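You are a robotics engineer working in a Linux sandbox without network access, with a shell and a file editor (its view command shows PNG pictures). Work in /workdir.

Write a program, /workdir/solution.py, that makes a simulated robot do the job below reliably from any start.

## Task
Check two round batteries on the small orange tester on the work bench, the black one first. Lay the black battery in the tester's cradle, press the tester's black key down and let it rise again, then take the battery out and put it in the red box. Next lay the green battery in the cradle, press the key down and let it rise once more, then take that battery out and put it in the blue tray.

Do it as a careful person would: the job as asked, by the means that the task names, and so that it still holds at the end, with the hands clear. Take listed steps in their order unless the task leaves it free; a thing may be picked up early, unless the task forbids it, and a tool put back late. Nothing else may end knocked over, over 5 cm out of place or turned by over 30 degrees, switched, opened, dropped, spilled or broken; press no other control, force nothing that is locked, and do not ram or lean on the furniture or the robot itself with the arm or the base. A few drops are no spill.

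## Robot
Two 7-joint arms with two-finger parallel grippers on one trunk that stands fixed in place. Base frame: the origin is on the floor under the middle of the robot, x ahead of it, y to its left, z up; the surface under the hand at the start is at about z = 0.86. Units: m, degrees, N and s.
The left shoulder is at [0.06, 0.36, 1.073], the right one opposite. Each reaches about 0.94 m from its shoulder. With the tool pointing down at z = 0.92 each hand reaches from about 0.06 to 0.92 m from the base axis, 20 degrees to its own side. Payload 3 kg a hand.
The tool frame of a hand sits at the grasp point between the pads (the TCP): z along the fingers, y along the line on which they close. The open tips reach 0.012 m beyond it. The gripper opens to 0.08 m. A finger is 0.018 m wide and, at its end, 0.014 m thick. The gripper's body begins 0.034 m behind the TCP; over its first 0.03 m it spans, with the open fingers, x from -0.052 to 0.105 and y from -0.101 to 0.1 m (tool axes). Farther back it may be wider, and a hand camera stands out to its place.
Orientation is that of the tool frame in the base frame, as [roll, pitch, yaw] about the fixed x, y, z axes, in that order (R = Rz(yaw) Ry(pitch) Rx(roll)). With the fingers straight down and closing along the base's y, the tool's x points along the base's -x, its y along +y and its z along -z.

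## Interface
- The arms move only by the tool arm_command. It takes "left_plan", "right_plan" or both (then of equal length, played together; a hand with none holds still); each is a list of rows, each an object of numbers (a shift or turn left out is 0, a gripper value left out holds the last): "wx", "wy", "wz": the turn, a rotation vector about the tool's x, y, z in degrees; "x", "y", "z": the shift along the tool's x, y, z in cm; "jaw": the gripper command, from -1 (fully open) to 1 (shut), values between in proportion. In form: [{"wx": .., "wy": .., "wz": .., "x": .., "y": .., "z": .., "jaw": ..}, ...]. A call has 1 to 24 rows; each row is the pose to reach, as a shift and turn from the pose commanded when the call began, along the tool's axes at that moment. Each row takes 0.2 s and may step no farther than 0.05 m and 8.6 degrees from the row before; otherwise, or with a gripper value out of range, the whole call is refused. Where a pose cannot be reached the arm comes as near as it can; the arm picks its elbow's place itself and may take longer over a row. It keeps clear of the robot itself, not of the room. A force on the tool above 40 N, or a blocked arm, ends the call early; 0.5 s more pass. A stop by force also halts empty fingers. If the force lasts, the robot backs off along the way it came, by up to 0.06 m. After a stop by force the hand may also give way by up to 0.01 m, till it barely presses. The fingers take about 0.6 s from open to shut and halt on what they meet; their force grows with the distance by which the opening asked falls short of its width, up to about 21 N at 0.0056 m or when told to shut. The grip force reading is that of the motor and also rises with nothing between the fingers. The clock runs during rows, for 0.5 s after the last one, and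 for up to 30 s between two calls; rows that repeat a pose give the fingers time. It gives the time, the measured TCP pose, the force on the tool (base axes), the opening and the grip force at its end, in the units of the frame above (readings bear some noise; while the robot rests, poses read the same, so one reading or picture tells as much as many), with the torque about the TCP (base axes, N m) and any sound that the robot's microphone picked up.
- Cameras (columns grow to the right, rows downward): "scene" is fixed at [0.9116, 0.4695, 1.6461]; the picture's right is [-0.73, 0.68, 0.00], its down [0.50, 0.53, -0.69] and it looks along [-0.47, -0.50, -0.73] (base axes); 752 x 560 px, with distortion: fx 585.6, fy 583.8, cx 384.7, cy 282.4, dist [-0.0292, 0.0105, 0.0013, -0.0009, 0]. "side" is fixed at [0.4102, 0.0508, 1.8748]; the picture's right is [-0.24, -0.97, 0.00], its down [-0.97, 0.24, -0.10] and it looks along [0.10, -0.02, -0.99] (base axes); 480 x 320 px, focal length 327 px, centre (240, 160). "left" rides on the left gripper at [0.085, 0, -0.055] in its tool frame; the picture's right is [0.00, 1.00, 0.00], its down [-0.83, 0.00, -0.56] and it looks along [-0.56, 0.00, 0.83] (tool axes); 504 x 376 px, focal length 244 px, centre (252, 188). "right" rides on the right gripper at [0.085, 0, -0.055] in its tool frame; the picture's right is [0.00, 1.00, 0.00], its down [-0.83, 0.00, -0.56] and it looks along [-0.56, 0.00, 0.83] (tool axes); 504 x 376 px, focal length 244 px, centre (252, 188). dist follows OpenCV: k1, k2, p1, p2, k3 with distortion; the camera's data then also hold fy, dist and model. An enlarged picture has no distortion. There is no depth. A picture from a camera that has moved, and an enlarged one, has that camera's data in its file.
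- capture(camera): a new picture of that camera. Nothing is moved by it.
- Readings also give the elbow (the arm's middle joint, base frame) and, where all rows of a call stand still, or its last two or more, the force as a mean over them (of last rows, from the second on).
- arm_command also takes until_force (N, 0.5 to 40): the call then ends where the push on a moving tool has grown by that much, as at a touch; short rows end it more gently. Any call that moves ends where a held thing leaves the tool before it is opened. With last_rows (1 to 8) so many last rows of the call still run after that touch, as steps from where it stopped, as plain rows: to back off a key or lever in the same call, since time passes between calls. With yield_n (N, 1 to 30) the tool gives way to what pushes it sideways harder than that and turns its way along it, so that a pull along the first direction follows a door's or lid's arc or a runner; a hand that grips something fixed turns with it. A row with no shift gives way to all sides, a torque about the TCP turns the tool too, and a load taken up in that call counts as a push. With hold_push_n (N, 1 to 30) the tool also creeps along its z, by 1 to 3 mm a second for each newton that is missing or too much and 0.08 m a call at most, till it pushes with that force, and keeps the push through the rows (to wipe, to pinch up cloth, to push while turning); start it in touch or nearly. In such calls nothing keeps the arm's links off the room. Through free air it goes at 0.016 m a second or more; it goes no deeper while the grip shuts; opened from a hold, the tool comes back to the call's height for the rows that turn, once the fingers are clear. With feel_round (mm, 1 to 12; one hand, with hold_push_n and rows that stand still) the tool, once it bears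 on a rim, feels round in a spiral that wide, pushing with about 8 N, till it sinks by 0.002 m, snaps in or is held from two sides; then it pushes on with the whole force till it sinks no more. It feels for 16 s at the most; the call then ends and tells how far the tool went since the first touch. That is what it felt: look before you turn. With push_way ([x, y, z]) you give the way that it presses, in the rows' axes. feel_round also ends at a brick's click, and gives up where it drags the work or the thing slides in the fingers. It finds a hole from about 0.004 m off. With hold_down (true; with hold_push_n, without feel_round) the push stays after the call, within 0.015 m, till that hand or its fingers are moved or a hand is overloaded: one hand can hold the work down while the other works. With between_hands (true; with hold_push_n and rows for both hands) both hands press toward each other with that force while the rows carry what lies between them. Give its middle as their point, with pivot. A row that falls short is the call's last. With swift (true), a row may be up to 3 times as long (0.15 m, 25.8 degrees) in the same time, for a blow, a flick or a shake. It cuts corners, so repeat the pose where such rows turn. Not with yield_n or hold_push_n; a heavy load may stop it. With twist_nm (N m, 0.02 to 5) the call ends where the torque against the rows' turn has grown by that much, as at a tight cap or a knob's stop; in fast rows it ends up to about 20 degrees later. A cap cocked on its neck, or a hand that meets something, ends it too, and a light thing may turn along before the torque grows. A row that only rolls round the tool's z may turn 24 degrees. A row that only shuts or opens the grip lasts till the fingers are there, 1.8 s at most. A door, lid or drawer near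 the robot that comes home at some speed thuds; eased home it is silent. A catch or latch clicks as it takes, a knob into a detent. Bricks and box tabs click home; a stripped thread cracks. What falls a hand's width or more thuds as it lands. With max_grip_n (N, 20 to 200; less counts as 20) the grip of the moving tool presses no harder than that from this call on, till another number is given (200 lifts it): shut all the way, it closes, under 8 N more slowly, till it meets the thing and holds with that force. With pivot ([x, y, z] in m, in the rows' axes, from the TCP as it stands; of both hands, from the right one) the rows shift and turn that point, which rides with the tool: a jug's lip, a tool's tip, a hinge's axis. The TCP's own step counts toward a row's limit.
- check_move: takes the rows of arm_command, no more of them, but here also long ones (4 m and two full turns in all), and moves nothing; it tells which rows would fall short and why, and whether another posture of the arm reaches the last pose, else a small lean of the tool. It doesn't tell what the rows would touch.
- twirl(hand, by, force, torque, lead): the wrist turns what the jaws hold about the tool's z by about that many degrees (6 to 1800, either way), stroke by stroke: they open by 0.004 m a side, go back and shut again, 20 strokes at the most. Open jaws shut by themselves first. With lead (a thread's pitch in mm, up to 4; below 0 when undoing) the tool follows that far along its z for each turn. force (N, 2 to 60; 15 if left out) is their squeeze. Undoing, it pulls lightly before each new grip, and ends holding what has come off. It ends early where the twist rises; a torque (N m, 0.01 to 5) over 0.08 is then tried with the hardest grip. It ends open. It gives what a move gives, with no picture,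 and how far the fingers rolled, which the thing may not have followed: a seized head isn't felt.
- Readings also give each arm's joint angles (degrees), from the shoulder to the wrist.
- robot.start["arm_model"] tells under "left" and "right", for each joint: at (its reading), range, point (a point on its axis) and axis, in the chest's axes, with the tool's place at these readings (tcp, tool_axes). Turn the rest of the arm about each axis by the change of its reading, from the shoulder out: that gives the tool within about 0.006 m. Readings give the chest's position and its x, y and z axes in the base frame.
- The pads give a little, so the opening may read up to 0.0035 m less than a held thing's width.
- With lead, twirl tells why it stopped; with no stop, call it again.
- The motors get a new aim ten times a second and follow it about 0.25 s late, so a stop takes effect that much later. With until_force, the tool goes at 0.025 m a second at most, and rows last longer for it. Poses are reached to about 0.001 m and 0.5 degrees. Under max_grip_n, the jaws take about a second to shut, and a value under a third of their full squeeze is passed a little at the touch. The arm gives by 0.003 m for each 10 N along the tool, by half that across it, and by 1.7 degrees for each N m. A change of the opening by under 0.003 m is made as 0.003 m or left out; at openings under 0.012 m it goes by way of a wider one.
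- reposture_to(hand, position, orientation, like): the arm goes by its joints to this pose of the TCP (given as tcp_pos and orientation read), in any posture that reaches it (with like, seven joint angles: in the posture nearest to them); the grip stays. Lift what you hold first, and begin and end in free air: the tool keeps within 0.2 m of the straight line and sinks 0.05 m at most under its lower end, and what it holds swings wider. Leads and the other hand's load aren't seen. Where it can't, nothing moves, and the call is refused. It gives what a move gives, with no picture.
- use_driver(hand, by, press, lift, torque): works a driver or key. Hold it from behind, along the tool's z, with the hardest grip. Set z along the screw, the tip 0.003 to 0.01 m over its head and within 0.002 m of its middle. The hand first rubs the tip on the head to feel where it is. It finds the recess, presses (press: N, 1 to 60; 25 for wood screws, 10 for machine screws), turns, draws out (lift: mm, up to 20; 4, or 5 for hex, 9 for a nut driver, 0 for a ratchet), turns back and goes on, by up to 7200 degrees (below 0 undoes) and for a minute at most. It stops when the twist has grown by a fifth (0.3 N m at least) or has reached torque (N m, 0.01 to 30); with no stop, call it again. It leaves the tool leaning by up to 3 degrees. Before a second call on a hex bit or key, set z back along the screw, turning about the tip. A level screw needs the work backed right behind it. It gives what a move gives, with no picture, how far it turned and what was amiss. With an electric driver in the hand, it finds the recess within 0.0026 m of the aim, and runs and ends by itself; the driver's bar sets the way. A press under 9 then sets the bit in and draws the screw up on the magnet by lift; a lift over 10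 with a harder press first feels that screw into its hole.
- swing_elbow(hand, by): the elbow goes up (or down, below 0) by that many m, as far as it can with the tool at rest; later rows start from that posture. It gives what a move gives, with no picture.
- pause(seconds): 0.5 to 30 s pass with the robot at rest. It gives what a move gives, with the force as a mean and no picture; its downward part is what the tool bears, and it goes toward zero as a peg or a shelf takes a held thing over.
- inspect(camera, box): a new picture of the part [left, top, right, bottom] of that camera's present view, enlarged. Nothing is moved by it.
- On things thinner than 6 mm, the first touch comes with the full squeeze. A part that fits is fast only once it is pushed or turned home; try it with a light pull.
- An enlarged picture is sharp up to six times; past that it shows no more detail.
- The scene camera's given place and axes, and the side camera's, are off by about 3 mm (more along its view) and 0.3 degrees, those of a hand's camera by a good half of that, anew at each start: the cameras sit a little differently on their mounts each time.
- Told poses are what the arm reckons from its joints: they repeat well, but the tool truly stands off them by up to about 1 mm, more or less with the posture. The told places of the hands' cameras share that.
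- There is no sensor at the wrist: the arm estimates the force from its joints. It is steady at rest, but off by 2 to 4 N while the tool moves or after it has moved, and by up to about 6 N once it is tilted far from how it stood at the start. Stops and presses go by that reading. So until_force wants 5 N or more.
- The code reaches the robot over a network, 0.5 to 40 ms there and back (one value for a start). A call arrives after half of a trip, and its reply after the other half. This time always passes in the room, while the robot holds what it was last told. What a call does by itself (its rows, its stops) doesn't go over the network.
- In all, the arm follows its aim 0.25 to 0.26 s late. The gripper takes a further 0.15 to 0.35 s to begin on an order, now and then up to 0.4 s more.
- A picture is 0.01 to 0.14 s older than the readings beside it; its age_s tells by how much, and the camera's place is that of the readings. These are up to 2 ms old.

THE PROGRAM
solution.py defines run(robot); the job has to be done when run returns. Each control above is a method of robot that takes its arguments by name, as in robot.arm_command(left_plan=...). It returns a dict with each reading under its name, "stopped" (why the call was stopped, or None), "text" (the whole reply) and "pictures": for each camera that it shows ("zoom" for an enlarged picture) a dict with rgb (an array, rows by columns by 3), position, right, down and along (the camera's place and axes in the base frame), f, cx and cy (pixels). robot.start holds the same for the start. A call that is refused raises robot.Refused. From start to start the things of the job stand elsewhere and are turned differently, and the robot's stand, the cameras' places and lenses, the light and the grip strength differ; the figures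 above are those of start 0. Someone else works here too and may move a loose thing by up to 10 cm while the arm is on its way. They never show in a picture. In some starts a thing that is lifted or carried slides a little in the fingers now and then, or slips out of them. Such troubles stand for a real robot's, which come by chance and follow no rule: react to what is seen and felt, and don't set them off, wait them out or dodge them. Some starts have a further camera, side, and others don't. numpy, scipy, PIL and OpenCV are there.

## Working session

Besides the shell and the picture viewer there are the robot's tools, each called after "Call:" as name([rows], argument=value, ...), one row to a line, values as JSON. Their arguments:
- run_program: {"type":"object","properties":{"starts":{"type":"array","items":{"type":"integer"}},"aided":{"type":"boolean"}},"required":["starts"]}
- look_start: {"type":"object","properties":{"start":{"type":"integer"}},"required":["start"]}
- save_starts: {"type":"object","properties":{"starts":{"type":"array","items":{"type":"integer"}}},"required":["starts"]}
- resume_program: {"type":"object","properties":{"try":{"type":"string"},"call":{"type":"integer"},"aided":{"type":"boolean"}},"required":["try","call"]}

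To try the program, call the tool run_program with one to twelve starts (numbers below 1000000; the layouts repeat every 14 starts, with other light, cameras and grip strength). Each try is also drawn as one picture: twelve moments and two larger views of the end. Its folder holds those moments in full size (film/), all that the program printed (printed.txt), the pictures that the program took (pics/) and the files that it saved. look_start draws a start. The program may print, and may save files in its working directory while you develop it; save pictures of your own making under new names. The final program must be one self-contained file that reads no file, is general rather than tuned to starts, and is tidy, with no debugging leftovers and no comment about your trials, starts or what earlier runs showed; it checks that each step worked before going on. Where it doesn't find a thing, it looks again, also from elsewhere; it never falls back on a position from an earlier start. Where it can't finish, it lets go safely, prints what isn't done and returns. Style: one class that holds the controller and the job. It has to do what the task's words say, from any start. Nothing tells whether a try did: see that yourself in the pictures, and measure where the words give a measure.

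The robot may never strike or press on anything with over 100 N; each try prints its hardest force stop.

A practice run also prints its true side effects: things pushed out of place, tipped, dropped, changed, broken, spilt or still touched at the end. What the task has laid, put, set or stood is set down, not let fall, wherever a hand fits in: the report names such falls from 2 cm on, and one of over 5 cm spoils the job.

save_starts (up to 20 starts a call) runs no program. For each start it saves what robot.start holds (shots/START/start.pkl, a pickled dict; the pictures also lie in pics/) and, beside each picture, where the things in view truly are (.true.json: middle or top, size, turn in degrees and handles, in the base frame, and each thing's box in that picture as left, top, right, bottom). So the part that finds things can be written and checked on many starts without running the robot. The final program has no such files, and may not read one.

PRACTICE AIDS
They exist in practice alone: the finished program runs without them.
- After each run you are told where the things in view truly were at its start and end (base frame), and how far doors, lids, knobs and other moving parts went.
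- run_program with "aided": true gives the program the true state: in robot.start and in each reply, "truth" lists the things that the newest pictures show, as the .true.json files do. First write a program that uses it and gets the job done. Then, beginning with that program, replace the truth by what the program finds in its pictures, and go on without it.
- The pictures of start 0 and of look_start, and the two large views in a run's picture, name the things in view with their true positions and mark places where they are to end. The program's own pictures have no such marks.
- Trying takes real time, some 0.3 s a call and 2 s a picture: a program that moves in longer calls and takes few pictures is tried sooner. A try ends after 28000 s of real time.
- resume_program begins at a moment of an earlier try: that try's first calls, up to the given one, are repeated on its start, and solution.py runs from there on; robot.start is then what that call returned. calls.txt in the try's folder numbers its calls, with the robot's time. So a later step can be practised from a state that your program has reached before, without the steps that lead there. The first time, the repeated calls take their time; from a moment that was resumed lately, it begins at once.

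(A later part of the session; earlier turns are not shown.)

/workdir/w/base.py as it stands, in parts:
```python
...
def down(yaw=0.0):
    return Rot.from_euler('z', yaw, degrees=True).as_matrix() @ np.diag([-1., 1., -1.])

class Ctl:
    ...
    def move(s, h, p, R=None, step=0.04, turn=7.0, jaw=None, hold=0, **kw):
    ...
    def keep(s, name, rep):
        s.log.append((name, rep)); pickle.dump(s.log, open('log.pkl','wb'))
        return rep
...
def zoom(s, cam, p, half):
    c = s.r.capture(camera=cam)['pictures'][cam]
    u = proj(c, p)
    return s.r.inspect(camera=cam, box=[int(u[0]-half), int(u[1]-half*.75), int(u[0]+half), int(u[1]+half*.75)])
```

```bash
cd /workdir; cut -c1-170 runs/003_start0/printed.txt | head -110
```

```text
<class 'list'> [{'name': 'battery', 'centre': [0.586, 0.117, 0.867], 'size': [0.05, 0.013, 0.013], 'yaw': -86.0, 'tilt': 0, 'foot_top_z': [0.86, 0.873]}, {'name': 'batter
move right [ 0.4  -0.45  1.15] -> [ 0.4006 -0.4494  1.1503] [-180.0, 0.1, -180.0] F [0.2, -0.3, 0.1] gap 0.08 0.1 None t 2.9 []
move left [0.5  0.15 0.95] -> [0.4995 0.1494 0.9501] [-179.9, 0.0, -179.9] F [0.4, -1.4, -0.8] gap 0.0 15.7 None t 5.0 []
  pause [0.5, 0.1504, 0.9498] [-179.8, 0.0, -179.9] [-0.2, -2.4, -0.8] [0.17, -0.05, 0.07] 0.0 15.3
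  pause [0.5, 0.1504, 0.9498] [-179.8, 0.0, -179.9] [-0.2, -2.7, -0.6] [0.2, -0.04, 0.07] 0.0 15.6
table closed
move left [0.5   0.15  0.895] -> [0.4994 0.1504 0.8948] [-179.9, 0.0, -179.9] F [-0.5, -1.1, -1.3] gap 0.0 15.6 None t 9.0 []
  pause [0.4997, 0.1505, 0.8951] [-179.8, 0.0, -179.9] [-0.6, -0.9, -1.6] [0.05, -0.27, 0.12] 0.0 15.3
move left [0.5   0.15  0.875] -> [0.5    0.1501 0.8748] [-179.8, 0.0, -179.9] F [-1.0, -1.2, -0.7] gap 0.0 16.1 None t 11.7 []
move left [0.5   0.15  0.874] -> [0.4999 0.1505 0.8738] [-179.8, 0.0, -179.9] F [-1.0, -1.6, -0.3] gap 0.0 15.4 None t 12.8 []
move left [0.5   0.15  0.873] -> [0.4997 0.1502 0.8727] [-179.8, 0.0, -179.9] F [-0.3, -1.1, 0.3] gap 0.0 15.4 None t 13.9 []
move left [0.5   0.15  0.872] -> [0.4998 0.1502 0.8723] [-179.9, 0.0, -179.9] F [-0.7, -0.8, 1.7] gap 0.0 15.8 None t 15.0 []
move left [0.5   0.15  0.871] -> [0.4998 0.1502 0.8722] [-179.9, 0.0, -179.9] F [-1.2, -0.9, 2.9] gap 0.0 15.6 None t 16.2 []
move left [0.5  0.15 0.87] -> [0.4998 0.1502 0.8722] [-179.9, 0.0, -179.9] F [-1.9, -0.5, 5.5] gap 0.0 15.7 None t 17.3 []
move left [0.5   0.15  0.869] -> [0.4998 0.1502 0.8722] [-179.9, 0.0, -179.9] F [-2.6, -0.2, 7.9] gap 0.0 15.8 None t 18.4 []
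move left [0.5   0.15  0.868] -> [0.4998 0.1502 0.8722] [-179.9, 0.0, -179.9] F [-3.4, 0.5, 10.3] gap 0.0 15.9 None t 19.6 []
move left [0.5   0.15  0.867] -> [0.4998 0.1502 0.8722] [-179.9, 0.0, -179.9] F [-4.3, 0.8, 12.9] gap 0.0 15.7 None t 20.7 []
move left [0.5   0.15  0.866] -> [0.4998 0.1502 0.8722] [-179.9, 0.0, -179.9] F [-5.2, 1.4, 15.2] gap 0.0 16.0 None t 21.8 []
move left [0.5   0.15  0.865] -> [0.4998 0.1502 0.8722] [-179.9, 0.0, -179.9] F [-5.9, 1.7, 17.7] gap 0.0 15.9 None t 22.9 []
move left [0.5   0.15  0.864] -> [0.4998 0.1502 0.8722] [-179.9, 0.0, -179.9] F [-6.9, 2.0, 19.9] gap 0.0 16.0 None t 24.1 []
move left [0.5   0.15  0.863] -> [0.4998 0.1502 0.8722] [-179.9, 0.0, -179.9] F [-7.5, 2.5, 22.4] gap 0.0 16.1 None t 25.2 []
move left [0.5  0.15 0.95] -> [0.4997 0.1501 0.9498] [-179.8, 0.1, -179.9] F [-1.2, -1.7, -0.5] gap 0.0 15.7 None t 26.3 []
table open
move left [0.5   0.15  0.895] -> [0.4997 0.1498 0.8952] [-179.8, 0.1, -179.9] F [0.9, -1.1, -0.5] gap 0.0242 0.1 None t 27.8 []
  pause [0.4998, 0.1498, 0.8953] [-179.8, 0.1, -179.9] [1.1, -0.8, -0.4] [-0.22, -0.05, 0.08] 0.0242 0.0
move left [0.5   0.15  0.875] -> [0.5002 0.1502 0.8751] [-179.8, 0.1, -179.9] F [-1.3, -1.2, 0.8] gap 0.0242 0.1 None t 30.4 []
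move left [0.5   0.15  0.874] -> [0.5002 0.1502 0.8741] [-179.8, 0.1, -179.9] F [-1.1, -1.0, 1.1] gap 0.0242 0.1 None t 31.5 []
move left [0.5   0.15  0.873] -> [0.5003 0.1502 0.8733] [-179.8, 0.1, -179.9] F [-1.4, 0.0, 1.3] gap 0.0242 0.0 None t 32.7 []
move left [0.5   0.15  0.872] -> [0.5002 0.1502 0.8723] [-179.8, 0.1, -179.9] F [-1.3, -0.3, 2.6] gap 0.0242 0.2 None t 33.8 []
move left [0.5   0.15  0.871] -> [0.5002 0.1502 0.8723] [-179.9, 0.0, -179.9] F [-1.6, -0.5, 4.1] gap 0.0242 0.5 None t 34.9 []
move left [0.5  0.15 0.87] -> [0.5002 0.1501 0.8722] [-180.0, 0.0, -179.8] F [-2.6, -0.1, 6.8] gap 0.0242 0.4 None t 36.0 []
move left [0.5   0.15  0.869] -> [0.5002 0.1501 0.8722] [-180.0, 0.0, -179.8] F [-3.0, 0.3, 9.1] gap 0.0242 0.2 None t 37.2 []
move left [0.5   0.15  0.868] -> [0.5002 0.1501 0.8722] [-180.0, 0.0, -179.8] F [-4.2, 0.9, 11.7] gap 0.0242 0.4 None t 38.3 []
move left [0.5   0.15  0.867] -> [0.5002 0.1501 0.8722] [-180.0, 0.0, -179.8] F [-5.0, 1.2, 13.9] gap 0.0242 0.1 None t 39.4 []
move left [0.5   0.15  0.866] -> [0.5002 0.1501 0.8722] [-180.0, 0.0, -179.8] F [-5.7, 1.9, 16.4] gap 0.0242 0.9 None t 40.5 []
move left [0.5   0.15  0.865] -> [0.5002 0.1501 0.8722] [-180.0, 0.0, -179.8] F [-6.6, 2.1, 19.1] gap 0.0242 0.4 None t 41.7 []
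move left [0.5   0.15  0.864] -> [0.5002 0.1501 0.8722] [-180.0, 0.0, -179.8] F [-7.4, 2.4, 21.5] gap 0.0242 0.1 None t 42.8 []
move left [0.5   0.15  0.863] -> [0.5002 0.1501 0.8722] [-180.0, 0.0, -179.8] F [-8.3, 2.7, 23.8] gap 0.0242 0.7 None t 43.9 []
move left [0.5  0.15 0.95] -> [0.4998 0.1503 0.9499] [-179.8, 0.1, -179.9] F [-0.1, -0.5, -2.0] gap 0.0242 0.0 None t 45.1 []
cradle sides
move left [0.765 0.058 0.923] -> [0.765  0.0581 0.9241] [179.8, -0.1, 172.1] F [0.1, -0.4, 0.0] gap 0.0242 0.0 None t 47.2 []
  pause [0.7653, 0.0577, 0.9228] [179.8, 0.0, 172.2] [-0.1, -0.4, -0.2] [-0.08, -0.13, 0.24] 0.0242 0.0
move left [0.765 0.058 0.903] -> [0.7652 0.0582 0.9028] [179.8, 0.0, 172.2] F [-0.6, -0.9, 0.5] gap 0.0242 0.0 None t 49.8 []
move left [0.765 0.058 0.902] -> [0.7653 0.0581 0.9018] [179.8, 0.0, 172.2] F [-0.8, -1.0, 0.1] gap 0.0242 0.0 None t 51.0 []
move left [0.765 0.058 0.901] -> [0.7651 0.058  0.901 ] [179.8, 0.0, 172.2] F [-1.1, -0.7, 0.1] gap 0.0242 0.0 None t 52.1 []
move left [0.765 0.058 0.9  ] -> [0.7651 0.058  0.9005] [179.9, 0.0, 172.2] F [-0.8, -1.2, 1.6] gap 0.0242 0.0 None t 53.2 []
move left [0.765 0.058 0.899] -> [0.7651 0.058  0.9005] [179.9, 0.0, 172.2] F [-1.2, -0.9, 2.9] gap 0.0242 0.1 None t 54.4 []
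move left [0.765 0.058 0.898] -> [0.7651 0.0579 0.9005] [180.0, 0.0, 172.2] F [-1.6, -0.8, 4.6] gap 0.0238 0.0 None t 55.5 []
move left [0.765 0.058 0.897] -> [0.765  0.058  0.9002] [180.0, 0.0, 172.2] F [-2.2, -0.5, 6.1] gap 0.0238 0.0 None t 56.6 []
move left [0.765 0.058 0.896] -> [0.765  0.058  0.9002] [-180.0, 0.0, 172.1] F [-3.1, 0.0, 7.7] gap 0.0238 0.0 None t 57.7 []
move left [0.765 0.058 0.895] -> [0.765  0.058  0.9002] [-180.0, 0.1, 172.1] F [-3.5, 0.3, 9.1] gap 0.0238 0.1 None t 58.9 []
move left [0.765 0.058 0.894] -> [0.765  0.058  0.9002] [-180.0, 0.1, 172.1] F [-4.3, 0.5, 10.9] gap 0.0238 0.0 None t 60.0 []
move left [0.765 0.058 0.893] -> [0.765  0.058  0.9002] [-180.0, 0.1, 172.1] F [-4.8, 0.9, 12.3] gap 0.0238 0.0 None t 61.1 []
move left [0.765 0.058 0.892] -> [0.765  0.058  0.9002] [-180.0, 0.1, 172.1] F [-5.5, 1.2, 13.8] gap 0.0238 0.1 None t 62.2 []
move left [0.765 0.058 0.891] -> [0.765  0.058  0.9002] [-180.0, 0.1, 172.1] F [-6.2, 1.3, 15.5] gap 0.0238 0.0 None t 63.4 []
move left [0.765 0.058 0.89 ] -> [0.765  0.058  0.9002] [-180.0, 0.1, 172.1] F [-6.6, 1.5, 17.0] gap 0.0238 0.0 None t 64.5 []
move left [0.765 0.058 0.95 ] -> [0.7644 0.0582 0.9496] [179.8, -0.1, 172.1] F [-0.1, -0.7, -1.4] gap 0.0242 0.0 None t 65.4 []
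display block
move left [0.715 0.045 0.925] -> [0.7146 0.0455 0.9257] [179.8, 0.1, 172.2] F [-0.6, -0.2, 0.4] gap 0.0 16.1 None t 66.4 []
  pause [0.7146, 0.0454, 0.9252] [179.8, 0.0, 172.2] [-0.9, -0.5, -0.1] [0.2, -0.19, 0.14] 0.0 16.4
move left [0.715 0.045 0.905] -> [0.715  0.045  0.9053] [179.8, 0.0, 172.1] F [-1.2, -0.7, -1.4] gap 0.0 16.6 None t 69.0 []
move left [0.715 0.045 0.904] -> [0.715  0.0453 0.9041] [179.8, 0.0, 172.1] F [-0.5, -0.9, -1.3] gap 0.0 16.6 None t 70.1 []
move left [0.715 0.045 0.903] -> [0.7151 0.0453 0.9033] [179.8, 0.0, 172.1] F [-0.9, -0.8, -0.5] gap 0.0 16.4 None t 71.3 []
move left [0.715 0.045 0.902] -> [0.7152 0.0452 0.9022] [179.8, 0.0, 172.1] F [-0.7, -0.2, 0.6] gap 0.0 16.4 None t 72.4 []
move left [0.715 0.045 0.901] -> [0.7152 0.0453 0.9022] [179.9, 0.0, 172.1] F [-0.6, -0.1, 3.0] gap 0.0 17.2 None t 73.5 []
move left [0.715 0.045 0.9  ] -> [0.7152 0.0453 0.9021] [179.9, 0.0, 172.1] F [-1.6, 0.3, 4.5] gap 0.0 16.4 None t 74.6 []
move left [0.715 0.045 0.899] -> [0.7152 0.0453 0.9021] [179.9, 0.0, 172.1] F [-2.2, 0.8, 6.5] gap 0.0 16.2 None t 75.8 []
move left [0.715 0.045 0.898] -> [0.7151 0.0453 0.9021] [179.9, 0.0, 172.1] F [-2.8, 1.0, 7.9] gap 0.0 16.8 None t 76.9 []
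move left [0.715 0.045 0.897] -> [0.7151 0.0453 0.9021] [179.9, 0.0, 172.1] F [-3.5, 1.2, 9.6] gap 0.0 16.8 None t 78.0 []
move left [0.715 0.045 0.896] -> [0.7151 0.0453 0.9021] [179.9, 0.0, 172.1] F [-4.1, 1.7, 11.5] gap 0.0 17.2 None t 79.2 []
move left [0.715 0.045 0.895] -> [0.7151 0.0453 0.9021] [179.9, 0.1, 172.1] F [-4.7, 2.0, 12.9] gap 0.0 16.7 None t 80.3 []
move left [0.715 0.045 0.894] -> [0.7151 0.0453 0.9021] [179.9, 0.1, 172.1] F [-5.3, 2.5, 14.9] gap 0.0 16.3 None t 81.4 []
move left [0.715 0.045 0.893] -> [0.7151 0.0453 0.9021] [179.9, 0.1, 172.1] F [-6.1, 2.8, 16.3] gap 0.0 16.4 None t 82.5 []
move left [0.715 0.045 0.892] -> [0.7151 0.0453 0.9021] [179.9, 0.1, 172.1] F [-6.6, 3.2, 18.3] gap 0.0 16.9 None t 83.7 []
move left [0.715 0.045 0.95 ] -> [0.7149 0.0451 0.9493] [179.8, -0.1, 172.2] F [-1.0, -1.1, -1.6] gap 0.0 16.6 None t 84.6 []
key
move left [0.765 0.018 0.927] -> [0.7647 0.0185 0.9269] [179.8, -0.2, 172.2] F [-0.9, -0.1, 0.1] gap 0.0 17.0 None t 85.5 []
  pause [0.7647, 0.0183, 0.9268] [179.8, 0.0, 172.1] [-0.5, -0.1, 0.1] [-0.06, -0.03, 0.0] 0.0 16.9
move left [0.765 0.018 0.907] -> [0.7648 0.0179 0.9069] [179.8, 0.0, 172.1] F [-0.3, -0.6, 0.4] gap 0.0 16.5 None t 88.2 []
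move left [0.765 0.018 0.906] -> [0.7649 0.0181 0.9058] [179.8, 0.0, 172.1] F [-0.7, -0.7, 0.8] gap 0.0 16.6 None t 89.3 []
move left [0.765 0.018 0.905] -> [0.7648 0.018  0.9048] [179.8, 0.0, 172.1] F [-0.3, -0.5, 0.6] gap 0.0 16.8 None t 90.4 []
move left [0.765 0.018 0.904] -> [0.7649 0.018  0.9043] [179.8, 0.0, 172.1] F [-0.7, -0.9, 1.0] gap 0.0 16.9 None t 91.5 []
move left [0.765 0.018 0.903] -> [0.7649 0.018  0.9038] [179.8, 0.0, 172.1] F [-0.7, -0.6, 1.8] gap 0.0 16.2 None t 92.7 []
move left [0.765 0.018 0.902] -> [0.765  0.0179 0.9026] [179.8, 0.0, 172.1] F [-0.1, -0.5, 2.6] gap 0.0 16.3 None t 93.8 []
move left [0.765 0.018 0.901] -> [0.7649 0.0181 0.9017] [179.8, 0.0, 172.1] F [-0.5, -0.7, 3.4] gap 0.0 16.7 None t 94.9 []
move left [0.765 0.018 0.9  ] -> [0.7649 0.0181 0.9012] [179.8, 0.0, 172.1] F [-0.4, -0.5, 4.0] gap 0.0 15.9 None t 96.1 []
move left [0.765 0.018 0.899] -> [0.7648 0.0179 0.9009] [179.8, 0.0, 172.1] F [-0.5, -0.5, 4.6] gap 0.0 16.2 None t 97.2 []
move left [0.765 0.018 0.898] -> [0.7648 0.0179 0.9009] [179.8, 0.0, 172.2] F [-1.1, 0.0, 6.1] gap 0.0 16.4 None t 98.3 []
move left [0.765 0.018 0.897] -> [0.7648 0.0179 0.9009] [179.8, 0.1, 172.2] F [-2.0, -0.1, 7.7] gap 0.0 16.4 None t 99.5 []
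move left [0.765 0.018 0.896] -> [0.7648 0.0179 0.9009] [179.9, 0.1, 172.2] F [-2.4, 0.6, 9.1] gap 0.0 16.6 None t 100.6 []
move left [0.765 0.018 0.895] -> [0.7648 0.0179 0.9008] [179.9, 0.1, 172.2] F [-3.0, 0.9, 10.7] gap 0.0 16.5 None t 101.7 []
move left [0.765 0.018 0.894] -> [0.7648 0.0179 0.9008] [179.9, 0.1, 172.2] F [-3.7, 1.1, 12.1] gap 0.0 16.7 None t 102.8 []
move left [0.765 0.018 0.893] -> [0.7648 0.0179 0.9008] [179.9, 0.1, 172.2] F [-4.5, 1.5, 13.7] gap 0.0 16.5 None t 104.0 []
move left [0.765 0.018 0.892] -> [0.7648 0.0179 0.9008] [179.9, 0.2, 172.2] F [-4.8, 2.0, 15.0] gap 0.0 16.6 None t 105.1 []
move left [0.765 0.018 0.891] -> [0.7648 0.0179 0.9008] [179.9, 0.2, 172.2] F [-5.6, 2.4, 16.5] gap 0.0 16.0 None t 106.2 []
move left [0.765 0.018 0.89 ] -> [0.7648 0.0179 0.9008] [179.9, 0.2, 172.2] F [-6.3, 2.5, 18.1] gap 0.0 16.4 None t 107.3 []
move left [0.765 0.018 0.95 ] -> [0.7649 0.018  0.9492] [179.8, -0.1, 172.1] F [-0.6, -1.1, -2.2] gap 0.0 16.5 None t 108.3 []
{'name': 'battery', 'centre': [0.586, 0.117, 0.867], 'size': [0.05, 0.013, 0.013], 'yaw': -86.0, 'tilt': 0, 'foot_top_z': [0.86, 0.873]}
{'name': 'battery tester cradle', 'top': [0.765, 0.058, 0.882], 'size': [0.018, 0.054], 'yaw': -98.0}
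{'name': 'battery test button', 'centre': [0.765, 0.018, 0.888], 'handles': [[0.765, 0.018, 0.892]], 'moves': 'slides', 'axis': [0.0, 0.0, -1.0], 'now': -0.0, 'shut_open'
{'name': 'spent battery box', 'centre': [0.448, -0.089, 0.882], 'size': [0.1, 0.08, 0.045], 'yaw': -101.0, 'tilt': 0, 'foot_top_z': [0.86, 0.905]}
{'name': 'rechargeable battery', 'centre': [0.433, 0.259, 0.867], 'size': [0.05, 0.013, 0.013], 'yaw': 4.0, 'tilt': 0, 'foot_top_z': [0.86, 0.873]}
{'name': 'battery tray', 'top': [0.67, 0.2, 0.863], 'size': [0.138, 0.073], 'yaw': -90.0}
{'name': 'battery tester', 'centre': [0.75, 0.04, 0.875], 'size': [0.085, 0.11, 0.03], 'yaw': -98.0, 'tilt': 0, 'foot_top_z': [0.86, 0.89]}
{'name': 'label word dial', 'centre': [0.808, -0.104, 0.927], 'handles': [[0.808, -0.104, 0.935]], 'moves': 'turns', 'axis': [0.0, 0.0, -1.0], 'pivot': [0.808, -0.104, 0.
{'name': 'label printer', 'centre': [0.86, -0.117, 0.889], 'size': [0.155, 0.17, 0.059], 'yaw': -90.0, 'tilt': 0, 'foot_top_z': [0.86, 0.919]}
{'name': 'print button', 'centre': [0.8, -0.168, 0.919], 'handles': [[0.8, -0.168, 0.923]], 'moves': 'slides', 'axis': [0.0, 0.0, -1.0], 'now': -0.0, 'shut_open': [0.0, 0
{'name': 'battery charger', 'centre': [0.85, 0.185, 0.876], 'size': [0.118, 0.125, 0.032], 'yaw': -90.0, 'tilt': 0, 'foot_top_z': [0.86, 0.892]}
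{'name': 'label printer lid', 'centre': [0.898, -0.13, 0.923], 'handles': [[0.87, -0.13, 0.933]], 'moves': 'turns', 'axis': [0.0, 1.0, 0.0], 'pivot': [0.938, -0.13, 0.921
{'name': 'rechargeable battery', 'centre': [0.67, 0.2, 0.87], 'size': [0.05, 0.013, 0.013], 'yaw': -177.0, 'tilt': 0, 'foot_top_z': [0.863, 0.876]}
```

```bash
cd /workdir; cat >> w/base.py <<'EOF'
def tilt(yaw, pitch, flip=False):
    # fingers lean toward the direction yaw by pitch
    R = Rot.from_euler('z', yaw, degrees=True).as_matrix() @ Rot.from_euler('y', -pitch, degrees=True).as_matrix() @ down(180 if flip else 0)
    return R
def bat(r, name='battery'):
    for t in r.get('truth', []):
        if t['name'] == name: return t
def tcp_for(tip, R):
    # tip: middle of the finger ends
    return np.array(tip) - 0.012*R[:,2]
EOF
cat w/base.py > solution.py; cat >> solution.py <<'EOF'
def run(robot):
    s = Ctl(robot)
    h='left'
    s.move('right', [0.4, -0.45, 1.15], down(0))
    def show(tag):
        r = robot.capture(camera=h); b = bat(r); print('  ##', tag, b and (b['centre'], b['yaw'], b['tilt'], b['foot_top_z']), 'tester', bat(r,'battery tester') and (bat(r,'battery tester')['centre'], bat(r,'battery tester')['yaw']))
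        s.keep(tag, r); return b
    R = down(-86)
    s.move(h, [0.586,0.117,0.93], R, jaw=0.2, hold=2); show('above')
    s.keep('above_z', robot.inspect(camera=h, box=[152,130,352,280]))
    s.move(h, [0.586,0.117,0.875], R, step=0.02, hold=2); show('down')
    s.move(h, [0.586,0.117,0.875], R, jaw=1, hold=2); show('shut')
    s.keep('shut_z', robot.inspect(camera=h, box=[152,170,352,320]))
    s.move(h, [0.586,0.117,0.94], R); show('lift')
    R = down(-8)
    s.move(h, [0.765,0.058,0.94], R, hold=2); show('hover')
    s.move(h, [0.765,0.058,0.908], R, hold=2); show('low')
    s.keep('low_z', robot.inspect(camera=h, box=[152,130,352,280]))
    s.move(h, [0.765,0.058,0.9005], R, step=0.004, hold=2); show('in')
    s.move(h, [0.765,0.058,0.9005], R, jaw=0.45, hold=2); show('released')
    s.move(h, [0.765,0.058,0.93], R); show('up')
    s.keep('laid', zoom(s,'scene',[0.75,0.04,0.89],62))
    s.move(h, [0.765,0.018,0.915], R, jaw=1, hold=3)
    s.move(h, [0.765,0.018,0.894], R, step=0.004, hold=2); show('pressed'); print(s.last['text'])
    s.keep('pressed_s', zoom(s,'scene',[0.75,0.04,0.89],62))
    s.move(h, [0.765,0.018,0.93], R); show('risen')
    s.keep('risen_s', zoom(s,'scene',[0.75,0.04,0.89],62))
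    for pitch in (0, 5, 10, 15, 20):
        print('PITCH', pitch)
        R = tilt(-8, pitch)
        s.move(h, [0.765,0.058,0.93], R, jaw=0.45, hold=2)
        b = show(f'p{pitch}_before')
        c = np.array(b['centre'][:2])
        z = 0.888 + 0.009*np.sin(np.radians(pitch))
        s.move(h, tcp_for([*c, z+0.004], R), R, hold=2)
        s.move(h, tcp_for([*c, z-0.001], R), R, hold=2)
        s.move(h, tcp_for([*c, z-0.001], R), R, jaw=1, hold=3); show(f'p{pitch}_shut')
        s.move(h, tcp_for([*c, z+0.04], R), R, step=0.01, hold=2); show(f'p{pitch}_lift')
        s.keep(f'p{pitch}_z', robot.inspect(camera=h, box=[152,170,352,320]))
        s.keep(f'p{pitch}_s', zoom(s,'scene',[0.765,0.058,0.92],62))
        p,_ = s.pose[h]
        s.move(h, p+[-0.08,0,0], R); s.move(h, p, R, hold=3); show(f'p{pitch}_moved')
        s.move(h, tcp_for([*c, z+0.0005], R), R, step=0.008, hold=2)
        s.move(h, tcp_for([*c, z+0.0005], R), R, jaw=0.45, hold=2); show(f'p{pitch}_rel')
        s.move(h, [0.765,0.058,0.93], R)
EOF
```

```text
(no output)
```

Call:
run_program(starts=[0], aided=true)

```text
start 0: the program ran to its end; ended at 94 s after 123 calls; force stops 1, the hardest at 40 N; side effects: none; picture: runs/004_start0/film.png
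truly, at the start (base frame, m): battery middle [0.586, 0.117, 0.867], turned -86.0 degrees; battery tester cradle top [0.765, 0.058, 0.882], turned -98.0 degrees; battery test button middle [0.765, 0.018, 0.888], slid to -0.0 (shut 0.0, open 0.003); spent battery box middle [0.448, -0.089, 0.882], turned -101.0 degrees; rechargeable battery middle [0.433, 0.259, 0.867], turned 4.0 degrees; battery tray top [0.67, 0.2, 0.863], turned -90.0 degrees; soap scrap middle [0.66, -0.29, 0.868], turned 98.0 degrees; print button middle [0.8, -0.168, 0.919], slid to -0.0 (shut 0.0, open 0.003); soap scrap middle [0.66, -0.34, 0.868], turned 90.0 degrees; label word dial middle [0.808, -0.104, 0.927], turned to -0.0 degrees (shut -60.0, open 60.0); soap scrap dish middle [0.66, -0.34, 0.867], turned -87.0 degrees; toothbrush middle [0.63, 0.402, 0.867], turned 94.0 degrees; rechargeable battery middle [0.67, 0.245, 0.87], turned -174.0 degrees; soap scrap middle [0.66, -0.39, 0.868], turned 82.0 degrees; rechargeable battery middle [0.67, 0.2, 0.87], turned -177.0 degrees; tape cassette middle [0.77, -0.285, 0.87], turned -90.0 degrees
truly, at the end (base frame, m): battery middle [0.765, 0.058, 0.889], turned -8.0 degrees; battery tester cradle top [0.765, 0.058, 0.882], turned -98.0 degrees; battery test button middle [0.765, 0.017, 0.888], slid to -0.0 (shut 0.0, open 0.003); spent battery box middle [0.448, -0.089, 0.882], turned -101.0 degrees; rechargeable battery middle [0.433, 0.259, 0.867], turned 4.0 degrees; battery tray top [0.67, 0.2, 0.863], turned -90.0 degrees; battery tester middle [0.75, 0.04, 0.875], turned -98.0 degrees; battery charger middle [0.85, 0.185, 0.876], turned -90.0 degrees; label word dial middle [0.808, -0.104, 0.927], turned to -0.0 degrees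 (shut -60.0, open 60.0); rechargeable battery middle [0.67, 0.2, 0.87], turned -177.0 degrees; battery tray middle [0.67, 0.2, 0.868], turned -90.0 degrees; label printer middle [0.86, -0.117, 0.889], turned -90.0 degrees; rechargeable battery middle [0.67, 0.245, 0.87], turned -174.0 degrees; print button middle [0.8, -0.168, 0.919], slid to -0.0 (shut 0.0, open 0.003); label printer lid middle [0.898, -0.13, 0.923], turned to -0.0 degrees (shut 0.0, open 105.0); uv steriliser start button middle [0.797, 0.325, 0.934], slid to -0.0 (shut 0.0, open 0.003)
truly, parts that move: battery test button slides from 0 (shut) to 3 (open) mm: -0 at the start, -0 to 3 on the way, -0 at the end; print button slides from 0 (shut) to 3 (open) mm: -0 at the start, -0 to -0 on the way, -0 at the end; label word dial turns from -60 (shut) to 60 (open) degrees: -0 at the start, -0 to -0 on the way, -0 at the end; uv steriliser start button slides from 0 (shut) to 3 (open) mm: -0 at the start, -0 to -0 on the way, -0 at the end; label printer lid turns from 0 (shut) to 105 (open) degrees: -0 at the start, -0 to -0 on the way, -0 at the end
.7618 0.0588 0.9416] [-179.9, 15.1, 172.2] F [-0.2, 0.3, -1.6] gap 0.0121 21.4 None t 75.7 []
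  ## p15_moved ([0.766, 0.058, 0.928], -8.0, 0, [0.921, 0.935]) tester ([0.75, 0.04, 0.875], -98.0)
move left [0.7619 0.0584 0.9024] -> [0.7616 0.0588 0.9022] [-179.9, 15.1, 172.2] F [-0.8, 0.3, 1.0] gap 0.0121 21.4 None t 77.7 []
move left [0.7619 0.0584 0.9024] -> [0.7616 0.0588 0.9022] [-179.9, 15.1, 172.2] F [-0.6, 0.1, 0.9] gap 0.0222 0.0 None t 79.2 []
  ## p15_rel ([0.765, 0.058, 0.889], -8.0, 0, [0.882, 0.895]) tester ([0.75, 0.04, 0.875], -98.0)
move left [0.765 0.058 0.93 ] -> [0.7648 0.0591 0.9292] [-179.9, 15.0, 172.2] F [0.0, -1.6, -1.9] gap 0.0222 0.1 None t 80.0 []
PITCH 20
move left [0.765 0.058 0.93 ] -> [0.7646 0.0583 0.9301] [-179.7, 19.9, 172.3] F [-0.4, -0.4, -2.0] gap 0.0222 0.0 None t 81.1 []
  ## p20_before ([0.765, 0.058, 0.889], -8.0, 0, [0.882, 0.895]) tester ([0.75, 0.04, 0.875], -98.0)
move left [0.7609 0.0586 0.9064] -> [0.7613 0.0595 0.9066] [-179.7, 19.9, 172.3] F [-1.2, 0.2, -1.1] gap 0.0222 0.0 None t 82.3 []
move left [0.7609 0.0586 0.9014] -> [0.7612 0.0595 0.9026] [-179.8, 19.9, 172.3] F [-2.5, -0.4, 1.6] gap 0.0222 0.1 None t 83.4 []
move left [0.7609 0.0586 0.9014] -> [0.7612 0.0599 0.9026] [-179.9, 20.0, 172.3] F [-1.1, 0.2, 3.7] gap 0.0121 21.2 None t 85.1 []
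  ## p20_shut ([0.766, 0.059, 0.889], -8.0, 0, [0.882, 0.895]) tester ([0.75, 0.04, 0.875], -98.0)
move left [0.7609 0.0586 0.9424] -> [0.7608 0.0591 0.9419] [-179.8, 19.9, 172.3] F [-1.0, 0.5, -1.6] gap 0.0121 20.6 None t 87.1 []
  ## p20_lift ([0.765, 0.059, 0.928], -8.0, 0, [0.921, 0.935]) tester ([0.75, 0.04, 0.875], -98.0)
move left [0.6809 0.0586 0.9424] -> [0.6807 0.0589 0.9421] [180.0, 20.0, 172.1] F [-0.8, -0.2, -0.1] gap 0.0121 21.3 None t 88.3 []
move left [0.7609 0.0586 0.9424] -> [0.7605 0.0589 0.9421] [-180.0, 20.0, 172.2] F [-0.6, -1.0, -1.9] gap 0.0121 21.3 None t 89.9 []
  ## p20_moved ([0.765, 0.058, 0.928], -8.0, 0, [0.921, 0.935]) tester ([0.75, 0.04, 0.875], -98.0)
move left [0.7609 0.0586 0.9029] -> [0.7607 0.0589 0.9027] [-180.0, 20.0, 172.1] F [-1.7, -1.0, -0.7] gap 0.0121 21.0 None t 91.9 []
move left [0.7609 0.0586 0.9029] -> [0.7607 0.0589 0.9027] [-180.0, 20.0, 172.1] F [-1.8, -1.3, -0.5] gap 0.0222 0.1 None t 93.4 []
  ## p20_rel ([0.765, 0.058, 0.889], -8.0, 0, [0.882, 0.895]) tester ([0.75, 0.04, 0.875], -98.0)
move left [0.765 0.058 0.93 ] -> [0.7652 0.0585 0.9292] [-180.0, 19.9, 172.1] F [-0.8, -0.1, -1.1] gap 0.0222 0.1 None t 94.2 []
```

```bash
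cd /workdir; d=$(ls -d runs/* | tail -1); echo $d; cut -c1-170 $d/printed.txt | head -150
```

```text
runs/004_start0
move right [ 0.4  -0.45  1.15] -> [ 0.4011 -0.4496  1.1503] [-180.0, 0.1, -180.0] F [0.0, -0.5, -0.3] gap 0.08 0.1 None t 2.9 []
move left [0.586 0.117 0.93 ] -> [0.5861 0.1167 0.93  ] [179.9, 0.2, 94.0] F [-0.2, -1.1, -1.6] gap 0.032 0.0 None t 6.5 []
  ## above ([0.586, 0.117, 0.867], -86.0, 0, [0.86, 0.873]) tester ([0.75, 0.04, 0.875], -98.0)
move left [0.586 0.117 0.875] -> [0.5852 0.117  0.875 ] [179.9, 0.2, 94.1] F [-0.8, -0.5, -1.0] gap 0.032 0.1 None t 8.0 []
  ## down ([0.586, 0.117, 0.867], -86.0, 0, [0.86, 0.873]) tester ([0.75, 0.04, 0.875], -98.0)
move left [0.586 0.117 0.875] -> [0.5851 0.117  0.8751] [179.9, 0.1, 94.1] F [-0.9, -0.7, -1.0] gap 0.0125 20.5 None t 9.6 []
  ## shut ([0.585, 0.117, 0.867], -86.0, 0, [0.86, 0.873]) tester ([0.75, 0.04, 0.875], -98.0)
move left [0.586 0.117 0.94 ] -> [0.5861 0.1173 0.9392] [-180.0, 0.1, 94.1] F [-0.9, -1.7, -0.4] gap 0.0125 20.8 None t 10.6 []
  ## lift ([0.586, 0.117, 0.931], -86.0, 0, [0.924, 0.938]) tester ([0.75, 0.04, 0.875], -98.0)
move left [0.765 0.058 0.94 ] -> [0.7644 0.0578 0.9394] [-179.8, 0.1, 171.7] F [0.4, -0.9, -0.5] gap 0.0125 20.9 None t 13.9 []
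  ## hover ([0.765, 0.058, 0.931], -8.0, 0, [0.924, 0.938]) tester ([0.75, 0.04, 0.875], -98.0)
move left [0.765 0.058 0.908] -> [0.765  0.0579 0.9076] [-180.0, -0.1, 172.2] F [-0.8, -1.1, -0.6] gap 0.0125 20.8 None t 15.1 []
  ## low ([0.765, 0.058, 0.899], -8.0, 0, [0.892, 0.906]) tester ([0.75, 0.04, 0.875], -98.0)
move left [0.765  0.058  0.9005] -> [0.7652 0.058  0.9007] [-180.0, -0.1, 172.2] F [0.5, -1.5, 0.2] gap 0.0125 20.8 None t 16.5 []
  ## in ([0.765, 0.058, 0.892], -8.0, 0, [0.885, 0.899]) tester ([0.75, 0.04, 0.875], -98.0)
move left [0.765  0.058  0.9005] -> [0.7652 0.058  0.9007] [-180.0, -0.1, 172.2] F [0.5, -1.4, 0.4] gap 0.0226 0.0 None t 18.1 []
  ## released ([0.765, 0.058, 0.889], -7.0, 0, [0.882, 0.895]) tester ([0.75, 0.04, 0.875], -98.0)
move left [0.765 0.058 0.93 ] -> [0.7654 0.0579 0.9296] [-180.0, -0.1, 172.2] F [-0.2, -1.6, -0.6] gap 0.0226 0.0 None t 18.8 []
  ## up ([0.765, 0.058, 0.889], -7.0, 0, [0.882, 0.895]) tester ([0.75, 0.04, 0.875], -98.0)
move left [0.765 0.018 0.915] -> [0.7643 0.0181 0.9147] [-180.0, -0.1, 172.2] F [1.6, -0.1, -1.4] gap 0.0 16.6 None t 20.4 []
move left [0.765 0.018 0.894] -> [0.7644 0.018  0.9009] [-180.0, 0.1, 172.2] F [-5.7, 1.3, 11.1] gap 0.0 16.6 None t 22.6 []
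  ## pressed ([0.765, 0.058, 0.889], -7.0, 0, [0.882, 0.895]) tester ([0.75, 0.04, 0.875], -98.0)
time: 22.6
left_tcp_pos: [0.7644, 0.018, 0.9009]
left_orientation: [-180.0, 0.1, 172.2]
left_ft_force: [-5.7, 1.3, 11.1]
left_mean force: [-5.56, 1.5, 11.16]
left_torque: [-0.07, -0.05, 0.28]
left_finger_gap: 0.0
left_finger_force: 16.6
left_joint angles: [26.6, 56.5, -1.3, 56.0, 1.2, 67.4, 17.6]
left_elbow: [0.3369, 0.223, 1.1791]
right_tcp_pos: [0.4007, -0.4495, 1.1505]
right_orientation: [-180.0, 0.1, -180.0]
right_ft_force: [-0.7, -1.6, 0.1]
right_mean force: [-0.81, -1.51, -0.09]
right_torque: [0.1, -0.11, -0.04]
right_finger_gap: 0.08
right_finger_force: 0.2
right_joint angles: [2.5, -39.0, -13.7, 142.0, -8.8, 76.2, -6.1]
right_elbow: [-0.0748, -0.3849, 1.3691]
left joints allow a turn about the tool's z of: [240.0, -110.0]
chest position: [-0.0004, 0.0001, 1.073]
chest axes: [[1.0, 0.0, 0.0004], [0.0, 1.0, -0.0001], [-0.0004, 0.0001, 1.0]]
heard: click
move left [0.765 0.018 0.93 ] -> [0.7649 0.018  0.9297] [180.0, -0.1, 172.2] F [-0.3, -0.8, -1.6] gap 0.0 16.8 None t 23.4 []
  ## risen ([0.765, 0.058, 0.889], -7.0, 0, [0.882, 0.895]) tester ([0.75, 0.04, 0.875], -98.0)
PITCH 0
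move left [0.765 0.058 0.93 ] -> [0.7648 0.0579 0.9299] [180.0, 0.0, 172.2] F [-1.2, -1.6, -1.6] gap 0.0218 0.1 None t 24.9 []
  ## p0_before ([0.765, 0.058, 0.889], -7.0, 0, [0.882, 0.895]) tester ([0.75, 0.04, 0.875], -98.0)
move left [0.765 0.058 0.904] -> [0.7646 0.0577 0.9037] [180.0, -0.1, 172.2] F [0.2, -1.2, -1.0] gap 0.0218 0.0 None t 26.1 []
move left [0.765 0.058 0.899] -> [0.7645 0.0575 0.9002] [180.0, 0.0, 172.2] F [-0.7, -1.4, 2.0] gap 0.0218 0.1 None t 27.2 []
move left [0.765 0.058 0.899] -> [0.7645 0.0574 0.9002] [180.0, 0.0, 172.2] F [-0.9, -1.6, 2.1] gap 0.0125 21.1 None t 28.9 []
  ## p0_shut ([0.765, 0.058, 0.889], -8.0, 1, [0.882, 0.895]) tester ([0.75, 0.04, 0.875], -98.0)
move left [0.765 0.058 0.94 ] -> [0.7646 0.0582 0.9396] [180.0, 0.0, 172.2] F [-1.1, -0.4, -1.3] gap 0.0125 20.6 None t 30.9 []
  ## p0_lift ([0.765, 0.058, 0.928], -8.0, 1, [0.921, 0.935]) tester ([0.75, 0.04, 0.875], -98.0)
move left [0.685 0.058 0.94 ] -> [0.6846 0.0582 0.9401] [180.0, 0.0, 172.2] F [0.2, -0.3, 0.9] gap 0.0125 21.3 None t 32.1 []
move left [0.765 0.058 0.94 ] -> [0.7649 0.0577 0.94  ] [180.0, 0.0, 172.2] F [-0.8, -0.8, -0.1] gap 0.0125 21.1 None t 33.6 []
  ## p0_moved ([0.765, 0.058, 0.928], -8.0, 1, [0.922, 0.935]) tester ([0.75, 0.04, 0.875], -98.0)
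move left [0.765  0.058  0.9005] -> [0.7648 0.0576 0.9008] [180.0, 0.0, 172.2] F [-0.1, 0.0, 0.1] gap 0.0125 21.2 None t 35.6 []
move left [0.765  0.058  0.9005] -> [0.7648 0.0576 0.9008] [180.0, 0.0, 172.2] F [0.2, 0.2, 0.3] gap 0.0222 0.0 None t 37.2 []
  ## p0_rel ([0.765, 0.058, 0.889], -8.0, 0, [0.882, 0.895]) tester ([0.75, 0.04, 0.875], -98.0)
move left [0.765 0.058 0.93 ] -> [0.7648 0.0576 0.9291] [180.0, 0.0, 172.2] F [-1.1, -0.9, 0.0] gap 0.0222 0.1 None t 37.9 []
PITCH 5
move left [0.765 0.058 0.93 ] -> [0.765  0.0577 0.9299] [-179.8, 5.1, 172.1] F [-0.8, 0.3, -0.5] gap 0.0222 0.0 None t 39.0 []
  ## p5_before ([0.765, 0.058, 0.889], -8.0, 0, [0.882, 0.895]) tester ([0.75, 0.04, 0.875], -98.0)
move left [0.764  0.0581 0.9047] -> [0.7639 0.0586 0.9045] [-179.8, 5.1, 172.2] F [-0.2, 0.3, -1.0] gap 0.0222 0.1 None t 40.2 []
move left [0.764  0.0581 0.8997] -> [0.7637 0.0584 0.901 ] [-179.9, 5.1, 172.2] F [-0.8, -0.6, 2.4] gap 0.0222 0.0 None t 41.4 []
move left [0.764  0.0581 0.8997] -> [0.7638 0.0585 0.9013] [-179.9, 5.2, 172.2] F [-0.8, 0.0, 2.9] gap 0.0125 21.0 None t 43.1 []
  ## p5_shut ([0.765, 0.058, 0.889], -8.0, 0, [0.882, 0.895]) tester ([0.75, 0.04, 0.875], -98.0)
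move left [0.764  0.0581 0.9407] -> [0.764  0.058  0.9404] [-179.9, 5.1, 172.2] F [-0.9, -0.1, -1.5] gap 0.0125 21.3 None t 45.1 []
  ## p5_lift ([0.765, 0.058, 0.928], -8.0, 0, [0.921, 0.935]) tester ([0.75, 0.04, 0.875], -98.0)
move left [0.684  0.0581 0.9407] -> [0.6839 0.0587 0.9404] [-179.8, 5.1, 172.2] F [-0.8, -1.1, 0.2] gap 0.0125 21.0 None t 46.3 []
move left [0.764  0.0581 0.9407] -> [0.7629 0.0581 0.9405] [-179.9, 5.1, 172.2] F [-1.0, 0.4, -1.1] gap 0.0125 20.9 None t 47.9 []
  ## p5_moved ([0.765, 0.058, 0.928], -8.0, 0, [0.921, 0.935]) tester ([0.75, 0.04, 0.875], -98.0)
move left [0.764  0.0581 0.9012] -> [0.7642 0.0578 0.9012] [-179.9, 5.1, 172.2] F [-1.4, 0.7, 1.0] gap 0.0125 20.8 None t 49.8 []
move left [0.764  0.0581 0.9012] -> [0.7642 0.0578 0.9012] [-179.9, 5.1, 172.2] F [-1.4, 0.6, 0.6] gap 0.0222 0.1 None t 51.4 []
  ## p5_rel ([0.765, 0.058, 0.889], -8.0, 0, [0.882, 0.895]) tester ([0.75, 0.04, 0.875], -98.0)
move left [0.765 0.058 0.93 ] -> [0.7647 0.0578 0.9294] [-179.9, 5.1, 172.2] F [0.3, 0.1, -0.5] gap 0.0222 0.1 None t 52.1 []
PITCH 10
move left [0.765 0.058 0.93 ] -> [0.7643 0.058  0.9299] [-180.0, 10.1, 172.1] F [-0.6, -0.8, -0.5] gap 0.0222 0.1 None t 53.3 []
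  ## p10_before ([0.765, 0.058, 0.889], -8.0, 0, [0.882, 0.895]) tester ([0.75, 0.04, 0.875], -98.0)
move left [0.7629 0.0583 0.9054] -> [0.7627 0.0579 0.9054] [-180.0, 10.1, 172.1] F [0.2, -0.9, -0.5] gap 0.0222 0.1 None t 54.5 []
move left [0.7629 0.0583 0.9004] -> [0.7625 0.0577 0.9016] [-180.0, 10.1, 172.1] F [-0.3, -1.2, 2.9] gap 0.0222 0.3 None t 55.6 []
move left [0.7629 0.0583 0.9004] -> [0.7628 0.0583 0.9016] [-180.0, 10.0, 172.1] F [-0.6, -1.3, 2.9] gap 0.0125 21.9 None t 57.3 []
  ## p10_shut ([0.765, 0.058, 0.889], -8.0, 0, [0.882, 0.895]) tester ([0.75, 0.04, 0.875], -98.0)
move left [0.7629 0.0583 0.9414] -> [0.7629 0.0584 0.9414] [-180.0, 10.0, 172.1] F [-0.6, 0.3, -1.6] gap 0.0125 20.5 None t 59.3 []
  ## p10_lift ([0.765, 0.058, 0.928], -8.0, 0, [0.922, 0.935]) tester ([0.75, 0.04, 0.875], -98.0)
move left [0.6829 0.0583 0.9414] -> [0.683  0.0582 0.9415] [-180.0, 10.1, 172.1] F [0.7, -0.3, -0.2] gap 0.0125 21.4 None t 60.4 []
move left [0.7629 0.0583 0.9414] -> [0.7625 0.0582 0.9415] [-180.0, 10.0, 172.1] F [0.0, 0.0, -0.4] gap 0.0125 21.6 None t 62.0 []
  ## p10_moved ([0.765, 0.058, 0.928], -8.0, 0, [0.922, 0.935]) tester ([0.75, 0.04, 0.875], -98.0)
move left [0.7629 0.0583 0.9019] -> [0.7627 0.0581 0.9016] [-180.0, 10.0, 172.1] F [-0.5, -0.8, 0.1] gap 0.0125 21.3 None t 63.9 []
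move left [0.7629 0.0583 0.9019] -> [0.7627 0.0581 0.9016] [-180.0, 10.0, 172.1] F [-0.3, -0.7, -0.1] gap 0.0222 0.0 None t 65.5 []
  ## p10_rel ([0.765, 0.058, 0.889], -8.0, 0, [0.882, 0.895]) tester ([0.75, 0.04, 0.875], -98.0)
move left [0.765 0.058 0.93 ] -> [0.7649 0.058  0.9296] [-180.0, 10.0, 172.1] F [-2.0, -1.2, -0.2] gap 0.0222 0.0 None t 66.2 []
PITCH 15
move left [0.765 0.058 0.93 ] -> [0.7647 0.0577 0.9301] [180.0, 14.7, 172.2] F [-0.7, 1.1, -1.7] gap 0.0222 0.1 None t 67.4 []
  ## p15_before ([0.765, 0.058, 0.889], -8.0, 0, [0.882, 0.895]) tester ([0.75, 0.04, 0.875], -98.0)
move left [0.7619 0.0584 0.9059] -> [0.7619 0.0584 0.906 ] [180.0, 14.7, 172.2] F [0.0, -1.2, -1.2] gap 0.0222 0.1 None t 68.6 []
move left [0.7619 0.0584 0.9009] -> [0.7617 0.058  0.9023] [180.0, 14.7, 172.2] F [-0.2, -1.0, 0.1] gap 0.0222 0.0 stopped in row 3 (left hand): the force on the tool pas
move left [0.7619 0.0584 0.9009] -> [0.7622 0.0588 0.9021] [-179.9, 14.7, 172.2] F [-0.2, -2.0, 1.7] gap 0.0121 20.2 None t 70.9 []
  ## p15_shut ([0.766, 0.058, 0.889], -8.0, 0, [0.882, 0.895]) tester ([0.75, 0.04, 0.875], -98.0)
move left [0.7619 0.0584 0.9419] -> [0.7623 0.0588 0.9421] [180.0, 14.7, 172.2] F [-0.9, -0.6, -0.6] gap 0.0121 21.0 None t 72.9 []
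  ## p15_lift ([0.766, 0.058, 0.928], -8.0, 0, [0.922, 0.935]) tester ([0.75, 0.04, 0.875], -98.0)
move left [0.6819 0.0584 0.9419] -> [0.6817 0.0588 0.9418] [-179.8, 15.1, 172.2] F [-0.9, -0.5, -1.0] gap 0.0121 21.5 None t 74.2 []
move left [0.7619 0.0584 0.9419] -> [0.7618 0.0588 0.9416] [-179.9, 15.1, 172.2] F [-0.2, 0.3, -1.6] gap 0.0121 21.4 None t 75.7 []
  ## p15_moved ([0.766, 0.058, 0.928], -8.0, 0, [0.921, 0.935]) tester ([0.75, 0.04, 0.875], -98.0)
move left [0.7619 0.0584 0.9024] -> [0.7616 0.0588 0.9022] [-179.9, 15.1, 172.2] F [-0.8, 0.3, 1.0] gap 0.0121 21.4 None t 77.7 []
move left [0.7619 0.0584 0.9024] -> [0.7616 0.0588 0.9022] [-179.9, 15.1, 172.2] F [-0.6, 0.1, 0.9] gap 0.0222 0.0 None t 79.2 []
  ## p15_rel ([0.765, 0.058, 0.889], -8.0, 0, [0.882, 0.895]) tester ([0.75, 0.04, 0.875], -98.0)
move left [0.765 0.058 0.93 ] -> [0.7648 0.0591 0.9292] [-179.9, 15.0, 172.2] F [0.0, -1.6, -1.9] gap 0.0222 0.1 None t 80.0 []
PITCH 20
move left [0.765 0.058 0.93 ] -> [0.7646 0.0583 0.9301] [-179.7, 19.9, 172.3] F [-0.4, -0.4, -2.0] gap 0.0222 0.0 None t 81.1 []
  ## p20_before ([0.765, 0.058, 0.889], -8.0, 0, [0.882, 0.895]) tester ([0.75, 0.04, 0.875], -98.0)
move left [0.7609 0.0586 0.9064] -> [0.7613 0.0595 0.9066] [-179.7, 19.9, 172.3] F [-1.2, 0.2, -1.1] gap 0.0222 0.0 None t 82.3 []
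move left [0.7609 0.0586 0.9014] -> [0.7612 0.0595 0.9026] [-179.8, 19.9, 172.3] F [-2.5, -0.4, 1.6] gap 0.0222 0.1 None t 83.4 []
move left [0.7609 0.0586 0.9014] -> [0.7612 0.0599 0.9026] [-179.9, 20.0, 172.3] F [-1.1, 0.2, 3.7] gap 0.0121 21.2 None t 85.1 []
  ## p20_shut ([0.766, 0.059, 0.889], -8.0, 0, [0.882, 0.895]) tester ([0.75, 0.04, 0.875], -98.0)
move left [0.7609 0.0586 0.9424] -> [0.7608 0.0591 0.9419] [-179.8, 19.9, 172.3] F [-1.0, 0.5, -1.6] gap 0.0121 20.6 None t 87.1 []
  ## p20_lift ([0.765, 0.059, 0.928], -8.0, 0, [0.921, 0.935]) tester ([0.75, 0.04, 0.875], -98.0)
move left [0.6809 0.0586 0.9424] -> [0.6807 0.0589 0.9421] [180.0, 20.0, 172.1] F [-0.8, -0.2, -0.1] gap 0.0121 21.3 None t 88.3 []
move left [0.7609 0.0586 0.9424] -> [0.7605 0.0589 0.9421] [-180.0, 20.0, 172.2] F [-0.6, -1.0, -1.9] gap 0.0121 21.3 None t 89.9 []
  ## p20_moved ([0.765, 0.058, 0.928], -8.0, 0, [0.921, 0.935]) tester ([0.75, 0.04, 0.875], -98.0)
move left [0.7609 0.0586 0.9029] -> [0.7607 0.0589 0.9027] [-180.0, 20.0, 172.1] F [-1.7, -1.0, -0.7] gap 0.0121 21.0 None t 91.9 []
move left [0.7609 0.0586 0.9029] -> [0.7607 0.0589 0.9027] [-180.0, 20.0, 172.1] F [-1.8, -1.3, -0.5] gap 0.0222 0.1 None t 93.4 []
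  ## p20_rel ([0.765, 0.058, 0.889], -8.0, 0, [0.882, 0.895]) tester ([0.75, 0.04, 0.875], -98.0)
move left [0.765 0.058 0.93 ] -> [0.7652 0.0585 0.9292] [-180.0, 19.9, 172.1] F [-0.8, -0.1, -1.1] gap 0.0222 0.1 None t 94.2 []
```

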